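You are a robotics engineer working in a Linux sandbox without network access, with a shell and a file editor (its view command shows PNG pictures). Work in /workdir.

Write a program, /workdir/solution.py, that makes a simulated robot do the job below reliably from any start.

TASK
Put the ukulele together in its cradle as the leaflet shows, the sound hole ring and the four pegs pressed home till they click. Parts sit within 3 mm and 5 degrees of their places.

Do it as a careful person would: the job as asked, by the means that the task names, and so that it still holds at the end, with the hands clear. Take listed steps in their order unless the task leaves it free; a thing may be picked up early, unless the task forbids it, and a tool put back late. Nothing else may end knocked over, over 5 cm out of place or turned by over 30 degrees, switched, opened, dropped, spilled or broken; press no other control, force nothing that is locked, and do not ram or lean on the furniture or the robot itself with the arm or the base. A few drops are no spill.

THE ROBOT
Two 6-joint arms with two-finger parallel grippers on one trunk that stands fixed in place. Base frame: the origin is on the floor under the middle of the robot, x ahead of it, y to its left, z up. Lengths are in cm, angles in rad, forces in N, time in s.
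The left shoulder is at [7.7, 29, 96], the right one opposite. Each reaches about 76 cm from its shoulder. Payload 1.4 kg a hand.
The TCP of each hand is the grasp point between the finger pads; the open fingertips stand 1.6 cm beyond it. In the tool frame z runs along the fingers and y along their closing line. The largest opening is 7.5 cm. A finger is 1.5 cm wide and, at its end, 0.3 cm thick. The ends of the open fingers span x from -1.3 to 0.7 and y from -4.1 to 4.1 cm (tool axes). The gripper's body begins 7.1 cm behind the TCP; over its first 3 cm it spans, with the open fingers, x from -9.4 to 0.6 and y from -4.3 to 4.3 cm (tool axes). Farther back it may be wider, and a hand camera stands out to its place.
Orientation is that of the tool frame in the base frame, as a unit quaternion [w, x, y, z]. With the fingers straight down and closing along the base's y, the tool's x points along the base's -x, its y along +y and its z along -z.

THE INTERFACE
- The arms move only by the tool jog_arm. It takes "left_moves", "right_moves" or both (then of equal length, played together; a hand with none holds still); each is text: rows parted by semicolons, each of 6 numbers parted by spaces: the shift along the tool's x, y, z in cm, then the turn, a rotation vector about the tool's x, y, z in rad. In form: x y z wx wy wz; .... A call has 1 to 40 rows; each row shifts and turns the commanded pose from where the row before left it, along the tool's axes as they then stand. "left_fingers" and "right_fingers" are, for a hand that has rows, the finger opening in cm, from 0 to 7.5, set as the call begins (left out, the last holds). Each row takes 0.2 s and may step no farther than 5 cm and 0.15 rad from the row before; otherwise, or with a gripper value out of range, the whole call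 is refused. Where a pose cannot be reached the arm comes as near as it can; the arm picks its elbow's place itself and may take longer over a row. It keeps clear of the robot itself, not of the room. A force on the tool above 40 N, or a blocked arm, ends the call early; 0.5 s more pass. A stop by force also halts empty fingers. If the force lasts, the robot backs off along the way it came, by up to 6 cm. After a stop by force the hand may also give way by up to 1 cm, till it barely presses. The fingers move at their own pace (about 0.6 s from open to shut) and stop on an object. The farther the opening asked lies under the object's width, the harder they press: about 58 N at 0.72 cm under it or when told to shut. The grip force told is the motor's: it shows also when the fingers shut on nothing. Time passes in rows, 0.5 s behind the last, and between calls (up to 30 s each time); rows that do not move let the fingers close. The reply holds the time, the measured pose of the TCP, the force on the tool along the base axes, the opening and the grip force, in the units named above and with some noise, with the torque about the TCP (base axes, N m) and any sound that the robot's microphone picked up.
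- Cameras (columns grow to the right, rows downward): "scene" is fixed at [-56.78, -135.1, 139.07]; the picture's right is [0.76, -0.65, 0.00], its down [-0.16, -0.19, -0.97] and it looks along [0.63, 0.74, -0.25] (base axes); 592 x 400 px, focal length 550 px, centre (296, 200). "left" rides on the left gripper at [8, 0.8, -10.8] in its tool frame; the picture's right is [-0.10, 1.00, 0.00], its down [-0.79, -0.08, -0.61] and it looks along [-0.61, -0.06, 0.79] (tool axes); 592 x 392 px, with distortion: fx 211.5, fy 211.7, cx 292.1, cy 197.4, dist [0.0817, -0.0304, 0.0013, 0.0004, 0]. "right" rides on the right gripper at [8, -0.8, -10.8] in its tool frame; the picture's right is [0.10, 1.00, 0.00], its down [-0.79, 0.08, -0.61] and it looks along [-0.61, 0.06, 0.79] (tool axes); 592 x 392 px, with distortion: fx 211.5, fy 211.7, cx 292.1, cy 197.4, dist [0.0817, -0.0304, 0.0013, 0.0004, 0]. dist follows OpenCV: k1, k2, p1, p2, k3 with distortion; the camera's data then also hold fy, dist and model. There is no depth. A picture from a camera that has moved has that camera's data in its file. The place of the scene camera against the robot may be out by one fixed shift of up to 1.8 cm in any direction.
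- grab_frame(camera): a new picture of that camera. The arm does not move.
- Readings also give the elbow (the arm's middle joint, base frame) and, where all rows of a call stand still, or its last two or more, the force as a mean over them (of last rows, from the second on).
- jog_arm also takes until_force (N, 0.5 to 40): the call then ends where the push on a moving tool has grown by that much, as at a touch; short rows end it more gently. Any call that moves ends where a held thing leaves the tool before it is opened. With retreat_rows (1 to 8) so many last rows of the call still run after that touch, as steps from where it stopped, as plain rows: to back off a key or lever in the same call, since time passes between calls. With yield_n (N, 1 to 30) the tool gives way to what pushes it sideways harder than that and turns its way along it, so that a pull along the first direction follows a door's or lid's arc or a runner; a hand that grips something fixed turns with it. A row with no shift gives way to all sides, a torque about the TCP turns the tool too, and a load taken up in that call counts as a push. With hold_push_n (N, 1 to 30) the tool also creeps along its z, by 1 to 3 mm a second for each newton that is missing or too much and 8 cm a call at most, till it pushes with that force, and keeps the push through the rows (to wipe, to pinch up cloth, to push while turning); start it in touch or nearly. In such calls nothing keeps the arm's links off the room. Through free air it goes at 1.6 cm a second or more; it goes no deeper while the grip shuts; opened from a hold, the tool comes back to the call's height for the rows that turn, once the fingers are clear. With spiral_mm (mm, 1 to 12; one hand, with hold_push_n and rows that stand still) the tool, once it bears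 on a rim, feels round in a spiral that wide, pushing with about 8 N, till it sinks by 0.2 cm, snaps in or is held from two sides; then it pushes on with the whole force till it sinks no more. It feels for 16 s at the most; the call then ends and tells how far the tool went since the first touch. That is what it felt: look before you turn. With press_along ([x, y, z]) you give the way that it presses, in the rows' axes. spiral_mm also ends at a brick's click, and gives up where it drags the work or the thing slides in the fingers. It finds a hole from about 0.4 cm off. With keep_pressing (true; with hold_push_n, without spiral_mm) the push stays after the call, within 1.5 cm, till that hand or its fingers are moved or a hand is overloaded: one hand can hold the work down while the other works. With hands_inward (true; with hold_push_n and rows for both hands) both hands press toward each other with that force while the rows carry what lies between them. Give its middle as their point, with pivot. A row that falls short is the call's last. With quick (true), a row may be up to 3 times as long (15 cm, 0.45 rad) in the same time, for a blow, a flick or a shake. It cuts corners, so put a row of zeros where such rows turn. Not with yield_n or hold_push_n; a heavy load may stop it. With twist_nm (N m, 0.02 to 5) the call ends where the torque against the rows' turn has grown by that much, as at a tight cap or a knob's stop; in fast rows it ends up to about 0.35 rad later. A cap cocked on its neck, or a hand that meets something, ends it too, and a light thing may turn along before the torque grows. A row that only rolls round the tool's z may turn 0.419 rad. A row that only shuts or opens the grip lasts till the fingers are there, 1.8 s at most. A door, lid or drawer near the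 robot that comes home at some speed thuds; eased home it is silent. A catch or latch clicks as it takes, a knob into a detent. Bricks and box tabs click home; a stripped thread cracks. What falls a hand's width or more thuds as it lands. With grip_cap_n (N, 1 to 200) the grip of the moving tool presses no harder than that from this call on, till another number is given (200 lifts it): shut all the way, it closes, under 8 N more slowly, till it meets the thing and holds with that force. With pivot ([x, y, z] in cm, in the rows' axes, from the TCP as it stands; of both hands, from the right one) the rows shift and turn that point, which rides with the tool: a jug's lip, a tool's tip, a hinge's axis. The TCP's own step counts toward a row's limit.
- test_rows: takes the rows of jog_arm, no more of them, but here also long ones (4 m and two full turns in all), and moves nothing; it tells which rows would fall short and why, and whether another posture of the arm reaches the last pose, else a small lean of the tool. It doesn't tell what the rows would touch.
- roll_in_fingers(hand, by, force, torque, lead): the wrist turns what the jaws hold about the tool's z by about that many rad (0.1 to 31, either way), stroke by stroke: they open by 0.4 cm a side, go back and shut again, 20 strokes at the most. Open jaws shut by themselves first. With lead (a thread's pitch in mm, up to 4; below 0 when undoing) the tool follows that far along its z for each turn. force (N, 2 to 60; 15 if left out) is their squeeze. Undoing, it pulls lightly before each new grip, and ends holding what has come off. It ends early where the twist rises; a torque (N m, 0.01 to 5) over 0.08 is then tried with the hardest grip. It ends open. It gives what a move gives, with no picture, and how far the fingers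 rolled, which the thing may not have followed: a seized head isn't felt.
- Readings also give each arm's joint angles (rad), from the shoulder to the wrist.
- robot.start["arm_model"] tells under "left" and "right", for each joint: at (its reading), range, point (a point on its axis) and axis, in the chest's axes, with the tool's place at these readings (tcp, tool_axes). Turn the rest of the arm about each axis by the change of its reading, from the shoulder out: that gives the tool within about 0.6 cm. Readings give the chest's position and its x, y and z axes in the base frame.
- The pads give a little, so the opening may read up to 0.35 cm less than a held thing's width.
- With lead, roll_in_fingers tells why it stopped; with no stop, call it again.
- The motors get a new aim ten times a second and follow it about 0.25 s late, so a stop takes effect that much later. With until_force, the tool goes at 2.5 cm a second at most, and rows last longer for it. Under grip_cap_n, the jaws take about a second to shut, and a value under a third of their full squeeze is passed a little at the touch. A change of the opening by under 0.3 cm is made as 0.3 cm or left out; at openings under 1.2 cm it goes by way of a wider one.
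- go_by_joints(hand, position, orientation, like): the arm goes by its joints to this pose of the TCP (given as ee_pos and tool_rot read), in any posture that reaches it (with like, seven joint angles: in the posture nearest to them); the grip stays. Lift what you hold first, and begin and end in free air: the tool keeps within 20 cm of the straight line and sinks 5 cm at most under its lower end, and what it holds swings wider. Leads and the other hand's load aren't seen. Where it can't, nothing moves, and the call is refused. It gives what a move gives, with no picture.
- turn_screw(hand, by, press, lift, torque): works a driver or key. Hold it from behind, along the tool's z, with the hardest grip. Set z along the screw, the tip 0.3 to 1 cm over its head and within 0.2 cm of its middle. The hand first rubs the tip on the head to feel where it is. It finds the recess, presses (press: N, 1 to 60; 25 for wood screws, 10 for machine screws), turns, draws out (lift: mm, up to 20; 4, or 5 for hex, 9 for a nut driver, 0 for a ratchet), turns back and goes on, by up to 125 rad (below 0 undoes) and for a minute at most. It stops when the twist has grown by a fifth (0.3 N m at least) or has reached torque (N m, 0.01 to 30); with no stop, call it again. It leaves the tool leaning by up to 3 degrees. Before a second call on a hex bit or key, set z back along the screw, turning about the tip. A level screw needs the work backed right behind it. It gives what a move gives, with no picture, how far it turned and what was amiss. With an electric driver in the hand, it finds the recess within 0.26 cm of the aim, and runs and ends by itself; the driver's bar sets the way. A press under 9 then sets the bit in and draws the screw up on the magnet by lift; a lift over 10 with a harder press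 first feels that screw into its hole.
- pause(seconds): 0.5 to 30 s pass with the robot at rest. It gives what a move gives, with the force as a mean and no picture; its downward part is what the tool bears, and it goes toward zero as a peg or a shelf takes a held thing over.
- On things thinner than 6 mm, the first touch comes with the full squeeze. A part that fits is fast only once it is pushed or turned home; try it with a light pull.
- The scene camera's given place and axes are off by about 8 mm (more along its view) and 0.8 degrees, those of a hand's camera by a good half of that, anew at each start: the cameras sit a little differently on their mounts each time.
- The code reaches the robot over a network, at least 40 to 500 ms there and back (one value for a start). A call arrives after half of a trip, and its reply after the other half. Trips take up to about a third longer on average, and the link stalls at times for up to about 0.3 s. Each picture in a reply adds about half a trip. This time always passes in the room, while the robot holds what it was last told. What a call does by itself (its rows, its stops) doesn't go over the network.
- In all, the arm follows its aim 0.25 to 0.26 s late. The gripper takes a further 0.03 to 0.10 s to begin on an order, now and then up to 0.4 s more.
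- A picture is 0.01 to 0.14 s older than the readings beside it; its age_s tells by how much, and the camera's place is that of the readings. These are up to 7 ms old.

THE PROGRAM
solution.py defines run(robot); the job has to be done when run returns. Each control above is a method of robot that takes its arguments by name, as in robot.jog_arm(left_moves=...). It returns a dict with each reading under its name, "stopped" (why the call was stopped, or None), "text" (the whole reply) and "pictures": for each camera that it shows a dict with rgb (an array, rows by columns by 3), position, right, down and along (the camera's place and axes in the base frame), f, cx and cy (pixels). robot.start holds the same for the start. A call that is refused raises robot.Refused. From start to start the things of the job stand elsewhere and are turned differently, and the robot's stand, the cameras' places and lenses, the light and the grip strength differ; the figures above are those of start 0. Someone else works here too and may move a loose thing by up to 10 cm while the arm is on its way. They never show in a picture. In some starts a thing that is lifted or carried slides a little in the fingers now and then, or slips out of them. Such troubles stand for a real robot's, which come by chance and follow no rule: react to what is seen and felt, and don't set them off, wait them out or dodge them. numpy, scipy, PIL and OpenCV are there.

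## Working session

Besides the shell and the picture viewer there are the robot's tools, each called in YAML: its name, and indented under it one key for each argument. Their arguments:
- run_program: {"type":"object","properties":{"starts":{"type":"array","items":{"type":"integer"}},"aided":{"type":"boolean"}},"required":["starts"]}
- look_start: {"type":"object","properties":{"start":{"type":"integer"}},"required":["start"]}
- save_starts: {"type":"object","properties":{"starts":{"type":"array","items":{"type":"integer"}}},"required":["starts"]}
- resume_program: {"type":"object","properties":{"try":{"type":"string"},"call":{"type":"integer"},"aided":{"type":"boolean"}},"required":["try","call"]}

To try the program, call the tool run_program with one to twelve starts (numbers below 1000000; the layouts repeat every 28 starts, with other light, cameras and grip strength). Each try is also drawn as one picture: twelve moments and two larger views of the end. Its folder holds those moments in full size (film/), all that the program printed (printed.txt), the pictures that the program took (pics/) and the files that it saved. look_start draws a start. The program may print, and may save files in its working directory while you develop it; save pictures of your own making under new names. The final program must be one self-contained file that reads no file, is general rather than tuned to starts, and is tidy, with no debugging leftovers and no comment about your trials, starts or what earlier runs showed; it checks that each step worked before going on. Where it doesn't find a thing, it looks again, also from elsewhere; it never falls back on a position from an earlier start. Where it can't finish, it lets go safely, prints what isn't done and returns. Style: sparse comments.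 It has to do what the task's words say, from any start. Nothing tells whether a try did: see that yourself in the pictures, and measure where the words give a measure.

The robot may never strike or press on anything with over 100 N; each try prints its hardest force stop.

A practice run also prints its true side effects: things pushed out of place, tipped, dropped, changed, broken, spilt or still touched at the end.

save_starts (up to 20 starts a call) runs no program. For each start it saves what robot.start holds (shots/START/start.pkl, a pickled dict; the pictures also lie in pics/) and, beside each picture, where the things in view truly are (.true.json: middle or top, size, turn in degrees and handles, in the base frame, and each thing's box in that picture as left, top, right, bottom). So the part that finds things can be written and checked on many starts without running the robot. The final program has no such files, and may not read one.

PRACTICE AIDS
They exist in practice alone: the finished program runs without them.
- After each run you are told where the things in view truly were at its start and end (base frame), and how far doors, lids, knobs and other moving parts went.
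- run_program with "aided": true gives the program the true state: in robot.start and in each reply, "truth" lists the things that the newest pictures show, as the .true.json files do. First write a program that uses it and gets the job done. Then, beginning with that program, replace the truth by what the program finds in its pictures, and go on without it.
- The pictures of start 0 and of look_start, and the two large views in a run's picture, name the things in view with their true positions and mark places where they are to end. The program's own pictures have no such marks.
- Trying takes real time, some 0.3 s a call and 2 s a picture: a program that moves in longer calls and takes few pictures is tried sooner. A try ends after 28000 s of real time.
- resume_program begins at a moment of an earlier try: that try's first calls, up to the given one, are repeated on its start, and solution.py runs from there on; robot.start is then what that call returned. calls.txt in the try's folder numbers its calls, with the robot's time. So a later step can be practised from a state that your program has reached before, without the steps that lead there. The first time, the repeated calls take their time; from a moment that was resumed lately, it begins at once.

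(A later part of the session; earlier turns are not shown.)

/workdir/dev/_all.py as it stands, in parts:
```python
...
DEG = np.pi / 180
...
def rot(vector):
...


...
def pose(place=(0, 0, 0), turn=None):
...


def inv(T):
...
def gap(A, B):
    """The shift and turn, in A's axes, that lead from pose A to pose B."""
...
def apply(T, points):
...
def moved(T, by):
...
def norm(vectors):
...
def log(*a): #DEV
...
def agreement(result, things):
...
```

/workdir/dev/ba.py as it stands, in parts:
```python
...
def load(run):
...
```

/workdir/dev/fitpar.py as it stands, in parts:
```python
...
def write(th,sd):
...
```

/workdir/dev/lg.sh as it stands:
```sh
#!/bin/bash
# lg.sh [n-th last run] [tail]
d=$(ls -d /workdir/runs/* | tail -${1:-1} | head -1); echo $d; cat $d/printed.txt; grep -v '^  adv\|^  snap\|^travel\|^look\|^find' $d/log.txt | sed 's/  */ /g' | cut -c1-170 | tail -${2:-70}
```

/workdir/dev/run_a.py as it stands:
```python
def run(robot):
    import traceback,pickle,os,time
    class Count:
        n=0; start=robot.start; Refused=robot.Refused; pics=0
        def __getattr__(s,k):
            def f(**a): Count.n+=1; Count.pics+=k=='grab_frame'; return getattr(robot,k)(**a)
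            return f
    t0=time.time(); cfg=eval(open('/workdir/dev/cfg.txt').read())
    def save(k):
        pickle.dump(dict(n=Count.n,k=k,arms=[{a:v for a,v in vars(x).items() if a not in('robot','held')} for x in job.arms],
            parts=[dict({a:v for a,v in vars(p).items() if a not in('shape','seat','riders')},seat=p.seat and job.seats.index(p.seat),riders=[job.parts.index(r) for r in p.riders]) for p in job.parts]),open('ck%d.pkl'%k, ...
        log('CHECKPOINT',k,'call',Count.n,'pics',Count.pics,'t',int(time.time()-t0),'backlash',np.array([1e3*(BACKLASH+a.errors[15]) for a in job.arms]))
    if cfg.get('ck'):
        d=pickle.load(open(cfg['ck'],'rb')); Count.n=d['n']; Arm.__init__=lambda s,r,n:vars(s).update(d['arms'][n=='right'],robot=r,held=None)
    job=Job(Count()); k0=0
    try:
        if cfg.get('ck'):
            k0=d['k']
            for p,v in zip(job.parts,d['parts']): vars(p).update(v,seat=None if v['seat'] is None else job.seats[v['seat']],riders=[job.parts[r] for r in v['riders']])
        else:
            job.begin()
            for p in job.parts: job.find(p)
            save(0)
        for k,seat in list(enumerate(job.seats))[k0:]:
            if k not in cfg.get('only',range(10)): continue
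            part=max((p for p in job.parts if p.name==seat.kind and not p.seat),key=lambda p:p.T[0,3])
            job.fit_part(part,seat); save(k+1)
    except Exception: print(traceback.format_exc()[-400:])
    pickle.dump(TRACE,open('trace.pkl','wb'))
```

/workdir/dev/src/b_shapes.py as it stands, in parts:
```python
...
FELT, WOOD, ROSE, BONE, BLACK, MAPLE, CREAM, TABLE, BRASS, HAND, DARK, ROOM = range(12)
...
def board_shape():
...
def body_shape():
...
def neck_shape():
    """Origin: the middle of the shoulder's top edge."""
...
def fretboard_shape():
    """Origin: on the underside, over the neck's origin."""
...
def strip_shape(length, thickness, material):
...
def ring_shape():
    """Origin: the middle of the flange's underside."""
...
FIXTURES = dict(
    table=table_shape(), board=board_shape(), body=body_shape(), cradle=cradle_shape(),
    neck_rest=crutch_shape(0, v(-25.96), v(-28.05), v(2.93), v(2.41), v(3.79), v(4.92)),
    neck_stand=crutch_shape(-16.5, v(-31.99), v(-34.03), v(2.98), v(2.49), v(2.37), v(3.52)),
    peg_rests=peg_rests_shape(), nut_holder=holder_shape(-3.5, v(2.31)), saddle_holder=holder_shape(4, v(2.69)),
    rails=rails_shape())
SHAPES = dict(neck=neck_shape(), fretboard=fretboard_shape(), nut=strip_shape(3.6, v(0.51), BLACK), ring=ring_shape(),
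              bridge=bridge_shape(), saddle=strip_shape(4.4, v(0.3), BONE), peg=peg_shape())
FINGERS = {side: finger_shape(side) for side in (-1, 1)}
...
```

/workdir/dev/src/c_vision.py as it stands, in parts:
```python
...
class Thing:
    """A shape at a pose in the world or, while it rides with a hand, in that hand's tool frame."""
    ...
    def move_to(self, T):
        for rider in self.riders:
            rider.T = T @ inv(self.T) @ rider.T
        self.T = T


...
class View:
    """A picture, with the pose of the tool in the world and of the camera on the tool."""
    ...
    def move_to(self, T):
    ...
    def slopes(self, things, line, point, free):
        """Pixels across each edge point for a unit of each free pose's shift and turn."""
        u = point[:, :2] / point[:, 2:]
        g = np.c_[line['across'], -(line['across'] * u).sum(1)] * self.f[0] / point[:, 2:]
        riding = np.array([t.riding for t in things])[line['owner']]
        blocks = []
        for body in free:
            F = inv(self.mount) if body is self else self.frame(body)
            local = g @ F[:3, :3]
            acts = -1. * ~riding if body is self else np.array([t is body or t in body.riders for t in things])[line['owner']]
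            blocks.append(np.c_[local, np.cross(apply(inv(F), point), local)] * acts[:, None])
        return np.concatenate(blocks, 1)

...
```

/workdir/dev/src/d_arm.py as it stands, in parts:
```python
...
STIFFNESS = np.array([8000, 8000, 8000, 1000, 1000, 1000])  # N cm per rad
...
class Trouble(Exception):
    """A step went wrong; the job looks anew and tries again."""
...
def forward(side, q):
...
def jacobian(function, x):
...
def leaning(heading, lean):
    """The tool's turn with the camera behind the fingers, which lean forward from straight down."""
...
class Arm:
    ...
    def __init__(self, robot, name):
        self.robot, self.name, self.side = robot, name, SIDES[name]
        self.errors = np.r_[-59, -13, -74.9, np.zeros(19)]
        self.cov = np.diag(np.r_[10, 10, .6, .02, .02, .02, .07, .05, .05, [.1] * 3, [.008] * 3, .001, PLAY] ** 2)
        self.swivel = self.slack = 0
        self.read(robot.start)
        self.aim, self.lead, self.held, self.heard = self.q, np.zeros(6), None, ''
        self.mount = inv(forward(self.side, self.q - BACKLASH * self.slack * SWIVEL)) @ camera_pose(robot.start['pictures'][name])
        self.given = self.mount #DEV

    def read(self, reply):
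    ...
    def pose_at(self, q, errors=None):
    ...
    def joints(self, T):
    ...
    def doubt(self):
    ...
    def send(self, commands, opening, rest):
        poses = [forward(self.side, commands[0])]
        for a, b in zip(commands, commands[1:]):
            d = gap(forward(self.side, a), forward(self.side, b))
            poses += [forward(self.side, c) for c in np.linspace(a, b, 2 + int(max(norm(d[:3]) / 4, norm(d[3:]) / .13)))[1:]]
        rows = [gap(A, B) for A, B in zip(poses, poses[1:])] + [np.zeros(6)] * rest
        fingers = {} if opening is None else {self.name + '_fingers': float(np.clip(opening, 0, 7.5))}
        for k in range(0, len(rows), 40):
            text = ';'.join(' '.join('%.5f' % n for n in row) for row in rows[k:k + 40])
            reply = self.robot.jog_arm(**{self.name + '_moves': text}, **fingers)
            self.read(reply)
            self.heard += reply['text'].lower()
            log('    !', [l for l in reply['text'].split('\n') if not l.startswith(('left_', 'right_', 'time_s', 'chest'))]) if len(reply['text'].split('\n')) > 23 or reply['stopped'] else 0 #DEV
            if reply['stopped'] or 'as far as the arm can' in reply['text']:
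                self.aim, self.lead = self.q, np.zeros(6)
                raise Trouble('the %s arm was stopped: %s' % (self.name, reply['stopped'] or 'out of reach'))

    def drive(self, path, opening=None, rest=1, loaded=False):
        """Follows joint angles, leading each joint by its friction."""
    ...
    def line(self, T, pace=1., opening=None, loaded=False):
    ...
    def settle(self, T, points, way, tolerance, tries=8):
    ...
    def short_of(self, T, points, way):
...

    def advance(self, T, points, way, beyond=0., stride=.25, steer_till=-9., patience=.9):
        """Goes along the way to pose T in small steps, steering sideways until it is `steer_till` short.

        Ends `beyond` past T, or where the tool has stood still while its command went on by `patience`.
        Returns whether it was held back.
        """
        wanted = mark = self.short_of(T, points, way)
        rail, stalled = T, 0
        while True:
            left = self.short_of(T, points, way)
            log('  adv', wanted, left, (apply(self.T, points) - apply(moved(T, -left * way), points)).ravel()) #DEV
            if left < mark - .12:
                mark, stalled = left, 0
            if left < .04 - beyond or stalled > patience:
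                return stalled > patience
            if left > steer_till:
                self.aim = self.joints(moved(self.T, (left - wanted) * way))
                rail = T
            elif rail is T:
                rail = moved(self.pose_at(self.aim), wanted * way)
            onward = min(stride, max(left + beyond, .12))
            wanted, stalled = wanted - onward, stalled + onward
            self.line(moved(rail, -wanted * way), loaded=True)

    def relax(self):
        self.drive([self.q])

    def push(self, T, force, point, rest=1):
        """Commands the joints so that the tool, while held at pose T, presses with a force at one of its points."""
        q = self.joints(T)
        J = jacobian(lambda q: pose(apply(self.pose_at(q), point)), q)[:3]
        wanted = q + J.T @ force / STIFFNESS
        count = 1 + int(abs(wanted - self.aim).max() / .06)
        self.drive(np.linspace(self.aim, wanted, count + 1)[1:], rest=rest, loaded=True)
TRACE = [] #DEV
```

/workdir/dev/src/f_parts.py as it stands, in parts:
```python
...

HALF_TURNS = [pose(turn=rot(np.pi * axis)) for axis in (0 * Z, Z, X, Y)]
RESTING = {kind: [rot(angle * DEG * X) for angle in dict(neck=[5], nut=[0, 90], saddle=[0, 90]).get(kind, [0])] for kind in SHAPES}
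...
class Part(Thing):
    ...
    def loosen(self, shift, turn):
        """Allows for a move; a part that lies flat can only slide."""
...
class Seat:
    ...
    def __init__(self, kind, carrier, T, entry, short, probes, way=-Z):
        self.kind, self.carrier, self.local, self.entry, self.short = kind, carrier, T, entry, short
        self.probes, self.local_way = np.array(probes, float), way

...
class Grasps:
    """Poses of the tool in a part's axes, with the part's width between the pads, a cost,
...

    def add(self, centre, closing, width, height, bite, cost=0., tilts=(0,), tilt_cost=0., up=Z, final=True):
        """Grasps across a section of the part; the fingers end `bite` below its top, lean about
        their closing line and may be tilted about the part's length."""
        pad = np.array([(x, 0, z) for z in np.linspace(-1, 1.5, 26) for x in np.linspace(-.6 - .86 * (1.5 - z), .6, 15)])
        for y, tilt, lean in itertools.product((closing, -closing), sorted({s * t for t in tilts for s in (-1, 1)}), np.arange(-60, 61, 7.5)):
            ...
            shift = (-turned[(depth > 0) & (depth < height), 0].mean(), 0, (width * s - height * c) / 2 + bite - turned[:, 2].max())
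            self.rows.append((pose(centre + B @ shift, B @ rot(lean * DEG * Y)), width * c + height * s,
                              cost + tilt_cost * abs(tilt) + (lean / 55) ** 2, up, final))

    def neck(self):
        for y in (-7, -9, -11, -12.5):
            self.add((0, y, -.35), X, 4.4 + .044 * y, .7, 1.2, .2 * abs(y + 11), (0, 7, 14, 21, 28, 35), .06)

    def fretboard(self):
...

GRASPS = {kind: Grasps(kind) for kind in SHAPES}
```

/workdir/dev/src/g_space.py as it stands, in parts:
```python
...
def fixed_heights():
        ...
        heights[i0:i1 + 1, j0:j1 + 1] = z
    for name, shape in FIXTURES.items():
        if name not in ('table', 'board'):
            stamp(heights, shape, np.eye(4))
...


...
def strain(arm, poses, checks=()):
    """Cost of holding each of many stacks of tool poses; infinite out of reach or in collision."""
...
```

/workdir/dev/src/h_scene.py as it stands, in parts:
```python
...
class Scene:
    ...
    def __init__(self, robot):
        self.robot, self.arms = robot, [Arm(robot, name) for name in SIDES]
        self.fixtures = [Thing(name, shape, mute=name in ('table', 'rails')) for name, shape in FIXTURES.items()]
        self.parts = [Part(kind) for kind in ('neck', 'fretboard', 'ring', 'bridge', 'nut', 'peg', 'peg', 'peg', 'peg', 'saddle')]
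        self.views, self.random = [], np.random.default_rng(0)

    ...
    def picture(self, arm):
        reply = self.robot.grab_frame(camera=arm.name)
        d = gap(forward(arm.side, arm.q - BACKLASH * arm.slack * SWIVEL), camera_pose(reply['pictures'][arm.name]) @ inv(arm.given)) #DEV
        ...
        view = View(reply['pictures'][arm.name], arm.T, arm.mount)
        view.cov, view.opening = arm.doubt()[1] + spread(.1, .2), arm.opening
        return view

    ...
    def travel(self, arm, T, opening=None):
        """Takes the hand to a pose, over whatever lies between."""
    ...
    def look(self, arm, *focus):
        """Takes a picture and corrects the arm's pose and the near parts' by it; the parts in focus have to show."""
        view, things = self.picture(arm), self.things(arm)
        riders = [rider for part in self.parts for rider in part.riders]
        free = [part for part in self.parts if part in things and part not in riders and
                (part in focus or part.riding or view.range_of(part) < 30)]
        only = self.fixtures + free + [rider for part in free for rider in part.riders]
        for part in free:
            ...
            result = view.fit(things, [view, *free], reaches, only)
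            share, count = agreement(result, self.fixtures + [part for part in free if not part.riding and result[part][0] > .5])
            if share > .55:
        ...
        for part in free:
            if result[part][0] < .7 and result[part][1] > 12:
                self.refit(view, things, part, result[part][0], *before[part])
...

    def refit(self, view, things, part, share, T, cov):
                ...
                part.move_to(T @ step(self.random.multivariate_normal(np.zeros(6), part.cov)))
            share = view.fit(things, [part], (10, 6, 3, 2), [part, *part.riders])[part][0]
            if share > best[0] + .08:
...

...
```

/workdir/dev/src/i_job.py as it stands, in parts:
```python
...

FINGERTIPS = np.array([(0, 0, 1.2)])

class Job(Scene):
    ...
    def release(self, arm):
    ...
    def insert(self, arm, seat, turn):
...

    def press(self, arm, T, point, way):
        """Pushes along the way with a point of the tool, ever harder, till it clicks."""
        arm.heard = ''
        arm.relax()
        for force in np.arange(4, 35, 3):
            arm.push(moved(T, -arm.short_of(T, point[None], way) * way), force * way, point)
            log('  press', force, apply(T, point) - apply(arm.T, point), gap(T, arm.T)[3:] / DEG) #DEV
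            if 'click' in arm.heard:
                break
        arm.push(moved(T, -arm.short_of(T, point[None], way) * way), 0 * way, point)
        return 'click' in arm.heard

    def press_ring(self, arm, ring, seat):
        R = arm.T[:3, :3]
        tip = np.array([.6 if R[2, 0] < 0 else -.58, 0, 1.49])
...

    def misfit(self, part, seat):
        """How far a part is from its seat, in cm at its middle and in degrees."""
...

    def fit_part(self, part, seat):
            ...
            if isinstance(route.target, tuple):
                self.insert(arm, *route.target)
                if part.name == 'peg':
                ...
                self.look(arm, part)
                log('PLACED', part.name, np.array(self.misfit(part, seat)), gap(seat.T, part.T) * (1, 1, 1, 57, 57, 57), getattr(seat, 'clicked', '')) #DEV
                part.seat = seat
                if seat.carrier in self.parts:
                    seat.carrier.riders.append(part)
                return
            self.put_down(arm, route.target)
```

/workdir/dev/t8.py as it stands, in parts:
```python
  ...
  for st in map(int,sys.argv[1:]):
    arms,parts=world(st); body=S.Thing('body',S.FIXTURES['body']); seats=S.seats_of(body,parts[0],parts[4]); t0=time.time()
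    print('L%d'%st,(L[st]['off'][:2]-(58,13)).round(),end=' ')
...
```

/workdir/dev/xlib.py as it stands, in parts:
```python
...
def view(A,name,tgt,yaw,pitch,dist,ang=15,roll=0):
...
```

View /workdir/runs/022_start24/m.jpg

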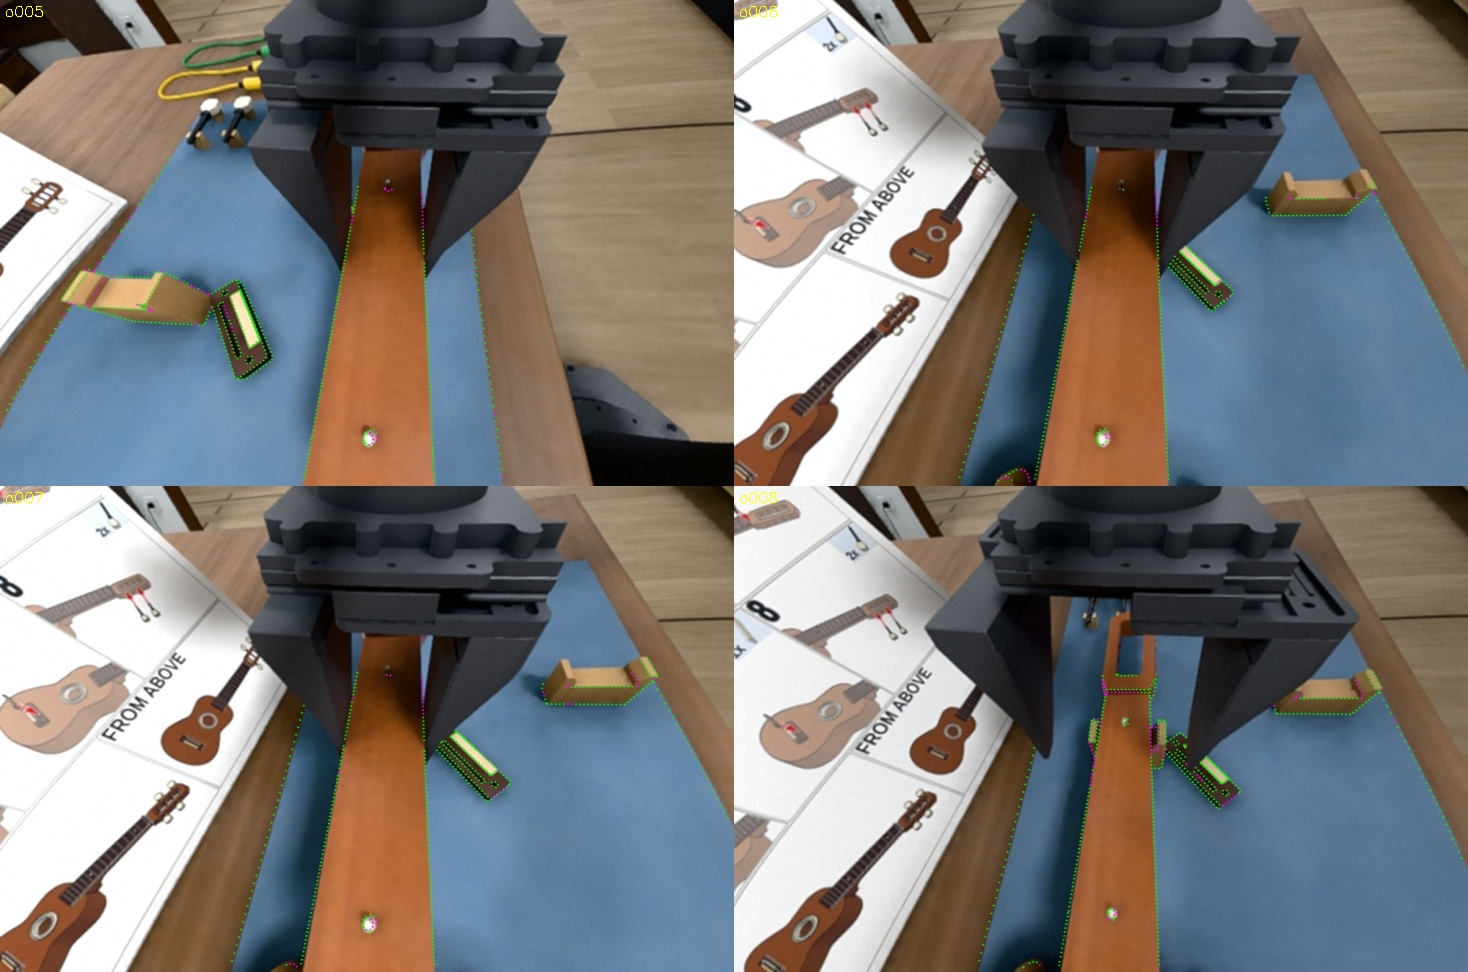

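```bash
cd /workdir/runs; nproc; for d in 015_* 016_* 022_*; do echo $d $(stat -c %y $d/solution.py | cut -c12-19) $(stat -c %y $d/film.png | cut -c12-19) $(tail -1 $d/calls.txt); done | sort -k3; cd 022_start24; ls -l --time-style=full-iso o0*.jpg ck* | awk '{print substr($7,4,5),$9}' | sort | tr '\n' ' '; python - <<'E'
import numpy as np
t=[float(l.split()[1]) for l in open('calls.txt') if l[0].isdigit()]; d=np.diff(t); print(np.round(np.sort(d)[::-1][:45],1), np.median(d))
E
```

```text
2
015_start11 15:35:06 00:00:00 18 40.5 s jog_arm
015_start14 15:35:36 00:00:00 18 41.0 s jog_arm
015_start17 15:35:09 00:00:00 18 45.4 s jog_arm
015_start8 15:35:53 00:00:00 20 43.9 s jog_arm
015_start4 15:35:06 00:00:00 20 46.0 s jog_arm
015_start15 15:35:10 00:00:00 20 46.4 s jog_arm
015_start23 15:35:31 00:00:00 20 46.5 s jog_arm
015_start18 15:35:28 00:00:00 20 47.6 s jog_arm
015_start19 15:35:51 00:00:00 20 51.4 s jog_arm
015_start0 15:35:35 00:00:00 20 52.0 s jog_arm
022_start24 16:30:32 00:00:00 281 379.0 s jog_arm
016_start27 15:40:15 00:00:00 64 140.3 s jog_arm
016_start13 15:40:17 00:00:00 64 153.2 s jog_arm
31:06 o001.jpg 31:13 o002.jpg 31:27 ck0.pkl 31:51 o003.jpg 31:55 o004.jpg 32:20 o005.jpg 32:33 o006.jpg 32:43 o007.jpg 34:01 ck1.pkl 34:01 o008.jpg 34:12 o009.jpg 34:15 o010.jpg 34:35 o011.jpg 34:47 o012.jpg 34:55 o013.jpg 35:28 ck2.pkl 35:28 o014.jpg 35:41 o015.jpg 35:44 o016.jpg 36:10 o017.jpg 36:26 o018.jpg 36:52 o019.jpg 37:03 o020.jpg 37:06 o021.jpg 37:27 o022.jpg 37:37 o023.jpg 37:42 o024.jpg 38:17 ck3.pkl 38:17 o025.jpg 38:29 o026.jpg 38:32 o027.jpg 38:49 o028.jpg 39:01 o029.jpg 39:07 o030.jpg 39:39 o031.jpg [19.2 10.4  9.   7.7  7.5  6.2  5.6  5.5  5.4  5.   4.8  4.4  4.4  4.3
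  4.2  3.8  3.8  3.6  3.2  3.1  2.6  2.2  1.9  1.8  1.8  1.8  1.8  1.8
  1.7  1.7  1.7  1.7  1.6  1.6  1.6  1.6  1.6  1.6  1.6  1.6  1.6  1.6
  1.6  1.6  1.6] 1.0
```

View /workdir/runs/022_start24/film.png

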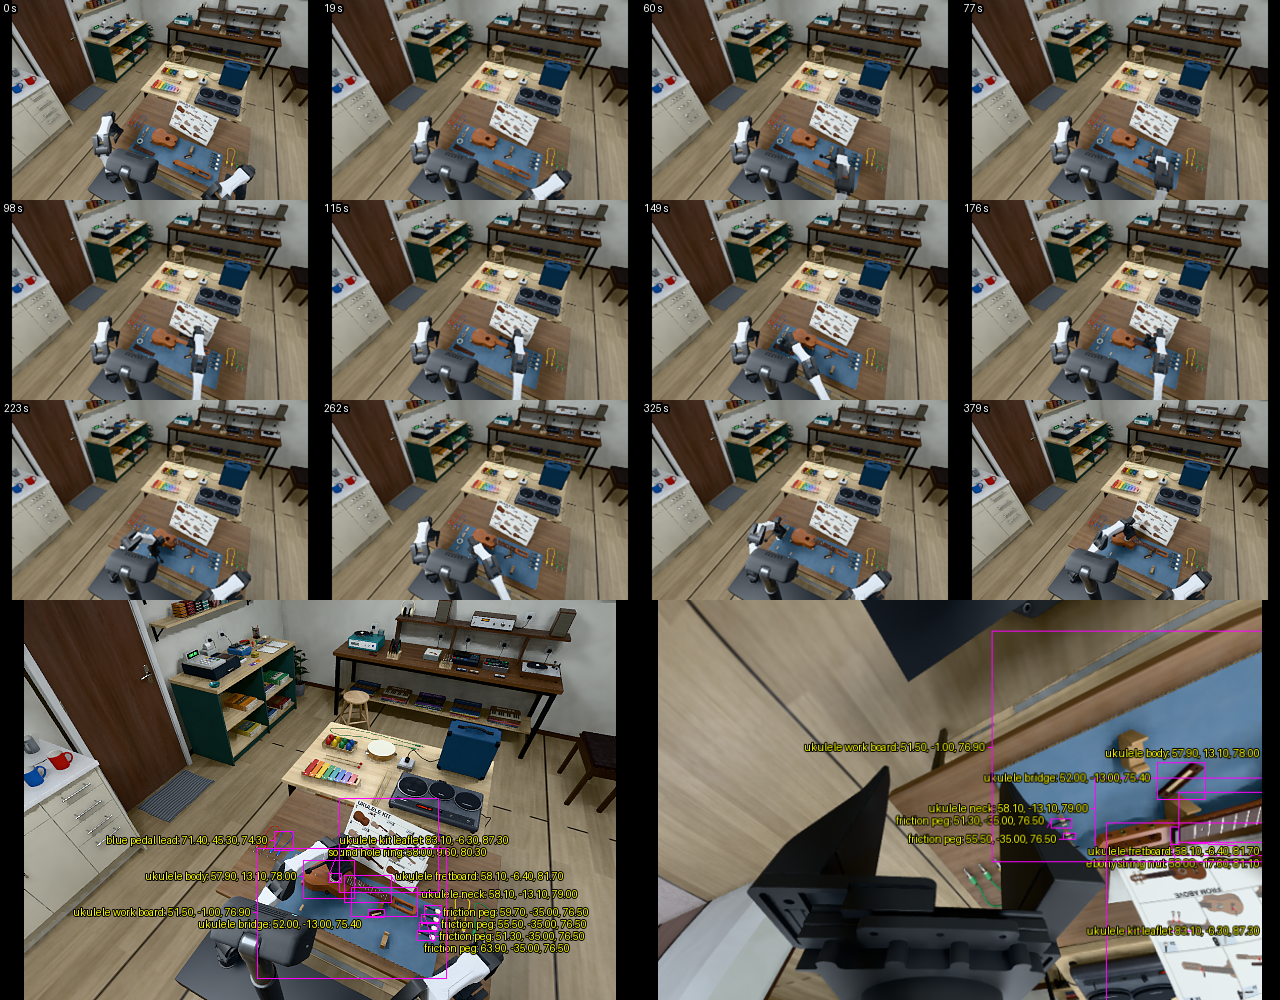

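```bash
cd /workdir/runs/022_start24; for p in fretboard nut ring; do grep -B14 "^insert $p" log.txt | grep 'adv\|insert' | sed 's/  */ /g' | cut -c1-36 | tr '\n' '|'; echo; done; python - <<'E'
import pickle,numpy as np
np.set_printoptions(precision=0,suppress=True,linewidth=200)
T=pickle.load(open('trace.pkl','rb'))
for name in ('right',):
    c=None
    for k,(n,loaded,q0,a0,l0,a1,l1,q1) in enumerate([t for t in T if t[0]==name]):
        if c is None: c=a0+l0
        dc=a1+l1-a0-l0; c=c+dc
        if 18<k<48: print(k,int(loaded),'dc',dc[:4]*1e3,'dq',(q1-q0)[:4]*1e3,'e',(c-q1)[:4]*1e3,'l',l1[:4]*1e3)
E
```

```text
 adv 1.56 1.56 [0.21 0.16 0.03 0.23 | adv 1.31 0.98 [-0.00 0.03 0.00 0.01| adv 1.06 0.91 [0.08 0.05 0.01 0.09 | adv 0.81 0.54 [-0.06 -0.03 -0.00 -0| adv 0.56 0.53 [-0.01 -0.01 0.00 -0.| adv 0.31 0.34 [ 0.19 0.01 0.02 0.16| adv 0.06 0.12 [-0.08 0.02 0.02 -0.0| adv -0.19 -0.21 [-0.08 0.03 0.01 -0| adv -0.31 -0.30 [-0.04 0.03 0.01 0.|insert fretboard 0 -0.30 [0.00 0.00 |
 adv 1.20 1.20 [-0.03 -0.03 0.01 -0.| adv 0.95 0.57 [-0.05 -0.13 -0.00 -0| adv 0.70 0.58 [ 0.08 -0.08 -0.01 0.| adv 0.45 0.55 [ 0.16 -0.02 -0.02 0.| adv 0.20 0.52 [-0.01 -0.02 -0.01 -0| adv -0.05 -0.16 [-0.02 -0.18 -0.02 | adv -0.19 -0.19 [-0.02 -0.18 -0.02 | adv -0.31 -0.20 [-0.02 -0.18 -0.02 | adv -0.43 -0.21 [-0.01 -0.18 -0.02 | adv -0.55 -0.22 [-0.03 -0.18 -0.02 | adv -0.67 -0.21 [ 0.00 -0.16 -0.02 | adv -0.79 -0.22 [ 0.00 -0.16 -0.02 | adv -0.91 -0.22 [ 0.02 -0.14 -0.02 | adv -1.03 -0.24 [ 0.02 -0.14 -0.02 |insert nut 0 -0.24 [0.00 0.00 0.00] |
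 adv 1.18 1.18 [-0.01 -0.03 0.00]| adv 0.93 1.07 [ 0.13 -0.06 0.00]| adv 0.68 0.71 [-0.00 -0.01 0.00]| adv 0.43 0.60 [ 0.05 0.06 -0.00]| adv 0.18 0.71 [0.13 0.06 0.00]| adv -0.07 0.58 [ 0.06 0.03 -0.00]| adv -0.32 0.57 [0.05 0.01 0.00]| adv -0.57 0.59 [ 0.08 -0.02 0.00]| adv -0.82 0.53 [ 0.07 -0.02 -0.00]| adv -1.07 0.52 [ 0.07 0.00 -0.00]|insert ring 0 0.52 [0.00 0.00 0.00] |
19 0 dc [   0.  -34.  153. -138.] dq [   0.   10.  135. -120.] e [ 13. -52.  33. -22.] l [  6. -12.   4.  -4.]
20 0 dc [-14.  62. -89.  50.] dq [ -1.  23. -81.  42.] e [  0. -12.  24. -14.] l [-5. 12. -4.  4.]
21 0 dc [-2. 15.  2. -2.] dq [-2. 11. -1.  0.] e [ -0.  -8.  27. -16.] l [-6. 12. -3.  3.]
22 0 dc [-1.  4.  7. -3.] dq [-0. 12. -4.  6.] e [ -1. -17.  38. -25.] l [-6. 12.  4. -0.]
23 0 dc [ -0. -32.   6.  -7.] dq [-3. -4. -6.  3.] e [  2. -45.  50. -34.] l [ -6. -12.   4.  -4.]
24 0 dc [ 11.  -4.  12. -10.] dq [ -0.  -8.  35. -29.] e [ 13. -41.  28. -15.] l [  3. -12.   4.  -4.]
25 0 dc [  3.  36. -43.  35.] dq [  0.  13. -54.  42.] e [ 16. -18.  39. -22.] l [ 6. 12. -4.  4.]
26 0 dc [  2.  -4.  29. -23.] dq [  2.   6.  27. -27.] e [ 16. -28.  42. -19.] l [ 6.  9.  4. -4.]
27 0 dc [ -0. -21. -15.  20.] dq [ 3. -6. -3. 15.] e [ 12. -44.  30. -14.] l [  5. -12.  -4.   4.]
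28 0 dc [-14.  -2.  -4. -11.] dq [-1. -2. -1. -4.] e [ -1. -44.  27. -22.] l [ -5. -12.  -4.  -4.]
29 0 dc [-2. -0. -3.  1.] dq [-4. -0. -4.  0.] e [  1. -44.  28. -21.] l [ -6. -12.  -4.  -3.]
30 0 dc [ 7. -0.  5.  0.] dq [-0. -4.  9. -7.] e [  8. -40.  25. -13.] l [ -0. -12.  -1.  -3.]
31 0 dc [ 6. 15. -7.  8.] dq [ 4. -5.  2.  7.] e [ 10. -20.  16. -12.] l [ 6. -0. -4.  4.]
32 0 dc [-8. 12. -9.  1.] dq [ 0.  1. -2. -1.] e [ 3. -9.  9. -9.] l [-0. 12. -4.  4.]
33 1 dc [ -5.   8.  -0. -13.] dq [-4.  2.  0. -5.] e [  1.  -3.   8. -17.] l [-6. 12. -4. -4.]
34 1 dc [ 7.  6. -1. -0.] dq [-0.  9. -7. -2.] e [  8.  -5.  14. -15.] l [-0. 12. -4. -4.]
35 1 dc [ 7. -8. 24. -8.] dq [  2.   6.  17. -20.] e [ 14. -19.  22.  -2.] l [ 5.  6.  4. -4.]
36 1 dc [  0.   7.  11. -12.] dq [  2.   2.  32. -33.] e [ 12. -15.   1.  18.] l [ 5. 11.  4. -4.]
37 1 dc [ -0.   3.  10. -12.] dq [ 0.  1. -2.  1.] e [ 12. -13.  13.   5.] l [ 5. 12.  4. -4.]
38 1 dc [  0.   2.  10. -12.] dq [ 0.  1. -0. -0.] e [ 12. -12.  22.  -6.] l [ 5. 12.  4. -4.]
39 1 dc [  0.   2.   9. -12.] dq [ 0.  1.  8. -9.] e [ 12. -10.  23.  -9.] l [ 5. 12.  4. -4.]
40 1 dc [ -0.   3.   9. -11.] dq [ 0.  1.  7. -9.] e [ 12.  -8.  25. -11.] l [ 5. 12.  4. -4.]
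41 1 dc [  0.   3.   8. -11.] dq [-0.  1.  0. -2.] e [ 12.  -7.  33. -20.] l [ 5. 12.  4. -4.]
42 1 dc [ -0.   3.   8. -11.] dq [  0.   3.  12. -13.] e [ 12.  -7.  29. -18.] l [ 5. 12.  4. -4.]
43 1 dc [  0.   3.   7. -11.] dq [-0. -1.  2. -1.] e [ 12.  -2.  34. -27.] l [ 5. 12.  4. -4.]
44 1 dc [ -0.   4.   7. -11.] dq [ 0.  2.  1. -4.] e [ 12.  -0.  40. -34.] l [ 5. 12.  4. -4.]
45 1 dc [  0.   4.   7. -10.] dq [  0.   1.  19. -19.] e [ 12.   2.  27. -25.] l [ 5. 12.  4. -4.]
46 1 dc [  0.   4.   6. -10.] dq [ 0.  1.  5. -5.] e [ 12.   5.  28. -30.] l [ 6. 12.  4. -4.]
47 1 dc [  0.   4.   6. -10.] dq [-2.  2.  5. -7.] e [ 14.   7.  29. -34.] l [ 6. 12.  4. -4.]
```

```bash
cd /workdir
python - <<'E'
p='/workdir/dev/src/d_arm.py'; s=open(p).read()
a=s.index("    def advance(")
s=s[:a]+'''    def advance(self, T, points, way, beyond=0., stride=.25, steer_till=-9., patience=.9):
        """Goes along the way to pose T in small steps, steering sideways until it is `steer_till` short.

        Ends `beyond` past T, or where the tool has stood still while its command went on by `patience`.
        Returns whether it was held back.
        """
        mark, stalled = self.short_of(T, points, way), 0
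        while True:
            left = self.short_of(T, points, way)
            log('  adv', left, stalled, (apply(self.T, points) - apply(moved(T, -left * way), points)).ravel(), gap(T, self.T)[3:] / DEG) #DEV
            if left < mark - .12:
                mark, stalled = left, 0
            if left < .04 - beyond or stalled > patience:
                return stalled > patience
            onward = min(stride, max(left + beyond, .15))
            stalled += onward
            here, ahead = self.joints(np.array([moved(T, -d * way) for d in (left, left - onward)]))
            self.drive([self.aim + ahead - here + .8 * (here - self.q) * (left > steer_till)], loaded=True)

    def press(self, T, point, way, limit):
        """From a touch, pushes with a point of the tool, ever harder, till it clicks or about `limit` N are reached.

        The soft joints are commanded ahead by what the force bends them, so that the push stays straight.
        """
        on_line = lambda: self.joints(moved(T, -self.short_of(T, point[None], way) * way))
        before = on_line()
        for _ in range(int(limit / 2)):
            if 'click' in self.heard:
                break
            q = on_line()
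            J = jacobian(lambda q: pose(apply(self.pose_at(q), point)), q)[:3]
            self.drive([self.aim + q - before + .6 * (q - self.q) + J.T @ (2 * way) / STIFFNESS], loaded=True)
            log('  press', 2 * _ + 2, apply(T, point) - apply(self.T, point), gap(T, self.T)[3:] / DEG, np.array(self.force)) #DEV
            before = q
        return 'click' in self.heard

    def relax(self):
        while abs(self.aim - self.q).max() > .04:
            self.drive(np.linspace(self.aim, self.q, 4)[1:], loaded=True)
        self.drive([self.q])
TRACE = [] #DEV
'''
a=s.index("            log('    !'"); b=s.index("            if reply['stopped'] or")
s=s[:a]+"""            self.force = reply[self.name + '_contact_force'] #DEV
            [log('    !', l) for l in reply['text'].split('\\n') if not l.startswith(('left_', 'right_', 'time_s', 'chest', 'left joints allow', 'right joints allow', 'stops so far'))] #DEV
"""+s[b:]
s=s.replace("        self.given = self.mount #DEV\n","")
open(p,'w').write(s)

p='/workdir/dev/src/h_scene.py'; s=open(p).read()
a=s.index("        reply = self.robot.grab_frame"); b=s.index("        view.cov, view.opening")
s=s[:a]+"        view = View(self.robot.grab_frame(camera=arm.name)['pictures'][arm.name], arm.T, arm.mount)\n"+s[b:]
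s=s.replace("""        self.fixtures = [Thing(name, shape, mute=name in ('table', 'rails')) for name, shape in FIXTURES.items()]
""","""        self.body = Part('body')
        self.body.flat, self.body.cov = True, self.body.doubt((.05, .05, .005), (.03, .03, .3))
        self.fixtures = [Thing(name, shape, mute=name in ('table', 'rails')) for name, shape in FIXTURES.items()] + [self.body]
""")
s=s.replace("""        riders = [rider for part in self.parts for rider in part.riders]
        free = [part for part in self.parts if part in things and part not in riders and
""","""        riders = [rider for part in [self.body, *self.parts] for rider in part.riders]
        free = [part for part in [self.body, *self.parts] if part in things and part not in riders and
""")
s=s.replace("""            share, count = agreement(result, self.fixtures + [part for part in free if not part.riding and result[part][0] > .5])""",
"""            share, count = agreement(result, {*self.fixtures, *(part for part in free if not part.riding and result[part][0] > .5)})""")
s=s.replace("            if result[part][0] < .7 and result[part][1] > 12:","            if part is not self.body and result[part][0] < .7 and result[part][1] > 12:")
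s=s.replace("self.body.flat, self.body.cov = True,","self.body.found, self.body.flat, self.body.cov = True, True,")
open(p,'w').write(s)

p='/workdir/dev/src/b_shapes.py'; s=open(p).read()
s=s.replace("board=board_shape(), body=body_shape(), cradle","board=board_shape(), cradle").replace("SHAPES = dict(neck=neck_shape(), fretboard=fretboard_shape(), nut=strip_shape(3.6, v(0.51), BLACK), ring=ring_shape(),\n              bridge","SHAPES = dict(body=body_shape(), neck=neck_shape(), fretboard=fretboard_shape(), nut=strip_shape(3.6, v(0.51), BLACK),\n              ring=ring_shape(), bridge")
open(p,'w').write(s)
p='/workdir/dev/src/g_space.py'; s=open(p).read()
s=s.replace("for name, shape in FIXTURES.items():\n        if name","for name, shape in [*FIXTURES.items(), ('body', SHAPES['body'])]:\n        if name")
open(p,'w').write(s)
p='/workdir/dev/src/f_parts.py'; s=open(p).read()
s=s.replace("GRASPS = {kind: Grasps(kind) for kind in SHAPES}","GRASPS = {kind: Grasps(kind) for kind in SHAPES if kind != 'body'}")
s=s.replace("""        for y in (-7, -9, -11, -12.5):
            self.add((0, y, -.35), X, 4.4 + .044 * y, .7, 1.2, .2 * abs(y + 11), (0, 7, 14, 21, 28, 35), .06)
""","""        for y in (-2.5, -4, -6, -9, -12):
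            self.add((0, y, -.35), X, 4.4 + .044 * y, .7, 1.2, .25 * abs(y + 3.5), (0, 7, 14, 21, 28, 35), .06, watch=(0, 1.2, 0))
""")
s=s.replace("up=Z, final=True):","up=Z, final=True, watch=None):")
s=s.replace("""            self.rows.append((pose(centre + B @ shift, B @ rot(lean * DEG * Y)), width * c + height * s,
                              cost + tilt_cost * abs(tilt) + (lean / 55) ** 2, up, final))
""","""            T = pose(centre + B @ shift, B @ rot(lean * DEG * Y))
            unseen = watch is not None and not 0 < np.arctan2(*((apply(inv(T), watch) - CAMERA)[::2] * (-1, 1))) < 50 * DEG
            self.rows.append((T, width * c + height * s, cost + tilt_cost * abs(tilt) + (lean / 55) ** 2 + 1.2 * unseen, up, final))
""")
s=s.replace("HALF_TURNS = ","CAMERA = np.array([8, 0, -10.8])\nHALF_TURNS = ",1)
open(p,'w').write(s)

p='/workdir/dev/src/i_job.py'; s=open(p).read()
a=s.index("    def press(self"); b=s.index("    def misfit(")
s=s[:a]+'''    def press_down(self, part, seat, spot, opening, limit):
        """Presses on a spot of a part with the fingertips."""
        place, space, options = apply(part.T, spot), self.space(), []
        for arm in self.arms:
            turns = np.array([leaning(a * DEG, lean * DEG) for a in range(0, 360, 10) for lean in (8, 16, 24, 32, 40, 46)])
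            poses = np.array([pose(place - R @ TIP, R) for R in turns])
            cost = strain(arm, [moved(poses, -1.5 * Z), moved(poses, 3 * Z)], [(space, moved(poses, .9 * Z), opening)])
            cost += 1.5 * (1 + turns[:, 2, 2]) + .4 * norm(turns[:, :, 0] - arm.T[:3, 0]) + .02 * norm(place - arm.T[:3, 3])
            options.append((cost.min(), arm, turns[cost.argmin()]))
        cost, arm, R = min(options, key=lambda option: option[0])
        if np.isinf(cost):
            raise Trouble('the %s cannot be pressed' % part.name)
        self.travel(arm, pose(place + 2.2 * Z - R @ TIP, R), opening)
        self.look(arm, part)
        T, arm.heard = pose(apply(part.T, spot) - R @ TIP, R), ''
        arm.settle(moved(T, .9 * Z), TIP[None], -Z, .08, 4)
        arm.advance(T, TIP[None], -Z, 3, .3, patience=.5)
        seat.clicked = arm.press(T, TIP, -Z, limit) or seat.clicked
        arm.relax()
        arm.line(moved(arm.T, 3.5 * Z), opening=5)
        part.loosen(.3, 3)
        self.look(arm, part)

'''+s[b:]
s=s.replace("FINGERTIPS = np.array([(0, 0, 1.2)])","FINGERTIPS, TIP = np.array([(0, 0, 1.2)]), np.array([.6, 0, 1.49])")
a=s.index("                self.insert(arm, *route.target)"); b=s.index("                log('PLACED'")
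s=s[:a]+'''                arm.heard = ''
                self.insert(arm, *route.target)
                if part.name == 'peg':
                    seat.clicked = arm.press(arm.T, apply(part.T, -2 * X), seat.way, 30)
                self.release(arm)
                self.look(arm, part)
                log('RELEASED', part.name, np.array(self.misfit(part, seat)), gap(seat.T, part.T) * (1, 1, 1, 57, 57, 57), seat.clicked) #DEV
                if part.name == 'ring':
                    self.press_down(part, seat, (0, 0, .32), 4.35, 18)
                if part.name == 'neck':
                    self.press_down(part, seat, (0, -.8, 0), 0, 8)
'''+s[b:]
s=s.replace("""                if seat.carrier in self.parts:
                    seat.carrier.riders.append(part)
""","""                if part.name != 'neck':
                    seat.carrier.riders.append(part)
""")
open(p,'w').write(s)
p='/workdir/dev/src/f_parts.py'; s=open(p).read()
s=s.replace("self.probes, self.local_way = np.array(probes, float), way","self.probes, self.local_way, self.clicked = np.array(probes, float), way, False")
open(p,'w').write(s)
p='/workdir/dev/src/c_vision.py'; s=open(p).read()
s=s.replace("""            rider.T = T @ inv(self.T) @ rider.T
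        self.T = T
""","""            rider.move_to(T @ inv(self.T) @ rider.T)
        self.T = T

    def group(self):
        return [self] + [thing for rider in self.riders for thing in rider.group()]
""").replace("np.array([t is body or t in body.riders for t in things])","np.array([t in body.group() for t in things])")
open(p,'w').write(s)
p='/workdir/dev/src/h_scene.py'; s=open(p).read()
s=s.replace("only = self.fixtures + free + [rider for part in free for rider in part.riders]","only = self.fixtures + [thing for part in free for thing in part.group()]").replace("[part, *part.riders])[part][0]","part.group())[part][0]")
open(p,'w').write(s)
p='/workdir/dev/run_a.py'; s=open(p).read()
s=s.replace("cfg=eval(open('/workdir/dev/cfg.txt').read())","cfg=eval(open('/workdir/dev/cfg.txt').read()).get(int(os.getcwd().split('start')[-1]),{})")
s=s.replace("for p in job.parts]),open","for p in job.parts+[job.body]]),open").replace("zip(job.parts,d['parts'])","zip(job.parts+[job.body],d['parts'])")
open(p,'w').write(s)
p='/workdir/dev/t8.py'; s=open(p).read()
s=s.replace("S.FIXTURES['body']","S.SHAPES['body']")
open(p,'w').write(s)
E
cd dev; python t8.py 24 1 4 12 5; echo "{24:dict(only=[3,4,5]),1:dict(only=[0,6,7]),4:dict(only=[0,8,9]),12:dict(only=[0,1,2])}" > cfg.txt; python build.py run_a.py
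```

```text
load 0.34480810165405273 {'neck': 1870, 'fretboard': 510, 'nut': 136, 'ring': 408, 'bridge': 136, 'saddle': 136, 'peg': 408}
L24 [0. 0.] ne:R1.3 l29 t14 | fr:R1.3 l45 t0 | nu:L2.8 l7 t0>R0.2 l22 t0 | ri:L0.2 l22 t0 | br:R3.1 l15 t0>L0.2 l22 t0 | sa:L4.4 l0 t0e>L0.2 l22 t0 | pe:R1.9 l7 t16 | pe:R0.7 l15 t8 | pe:R3.5 l29 t16 | pe:R1.9 l38 t0 | 1s
L1 [0. 0.] ne:R1.3 l29 t14 | fr:R1.3 l45 t0 | nu:L2.8 l7 t0>R0.2 l22 t0 | ri:L0.2 l22 t0 | br:L0.2 l22 t0 | sa:L1.6 l45 t0 | pe:R1.9 l7 t16 | pe:R0.7 l15 t8 | pe:R3.5 l29 t16 | pe:R1.9 l38 t0 | 1s
L4 [0. 5.] ne:L1.4 l45 t7 | fr:L1.6 l38 t0 | nu:L2.8 l7 t0>R0.2 l22 t0 | ri:L0.2 l22 t0 | br:L0.1 l15 t0 | sa:L1.3 l45 t0 | pe:R1.6 l22 t16 | pe:R0.6 l15 t8 | pe:R3.2 l7 t0>R0.6 l38 t0 | pe:R1.9 l38 t0 | 1s
L12 [  0. -10.] ne:R0.6 l15 t7 | fr:R1.2 l22 t7 | nu:L2.7 l7 t0>R0.1 l15 t0 | ri:L0.5 l38 t0 | br:R1.5 l45 t0 | sa:L0.4 l30 t0 | pe:R4.0 l0 t16 | pe:R1.5 l0 t8 | pe:R3.3 l22 t0>R0.6 l38 t0 | pe:R1.9 l38 t0 | 1s
L5 [ 0. 10.] ne:L1.1 l15 t14 | fr:L1.0 l38 t0 | nu:L1.1 l53 t0 | ri:L0.2 l22 t0 | br:L0.1 l15 t0 | sa:L0.7 l45 t0 | pe:R1.6 l22 t16 | pe:R0.6 l15 t8 | pe:R3.9 l0 t0>R1.3 l45 t0 | pe:R2.5 l38 t0 | 1s
```

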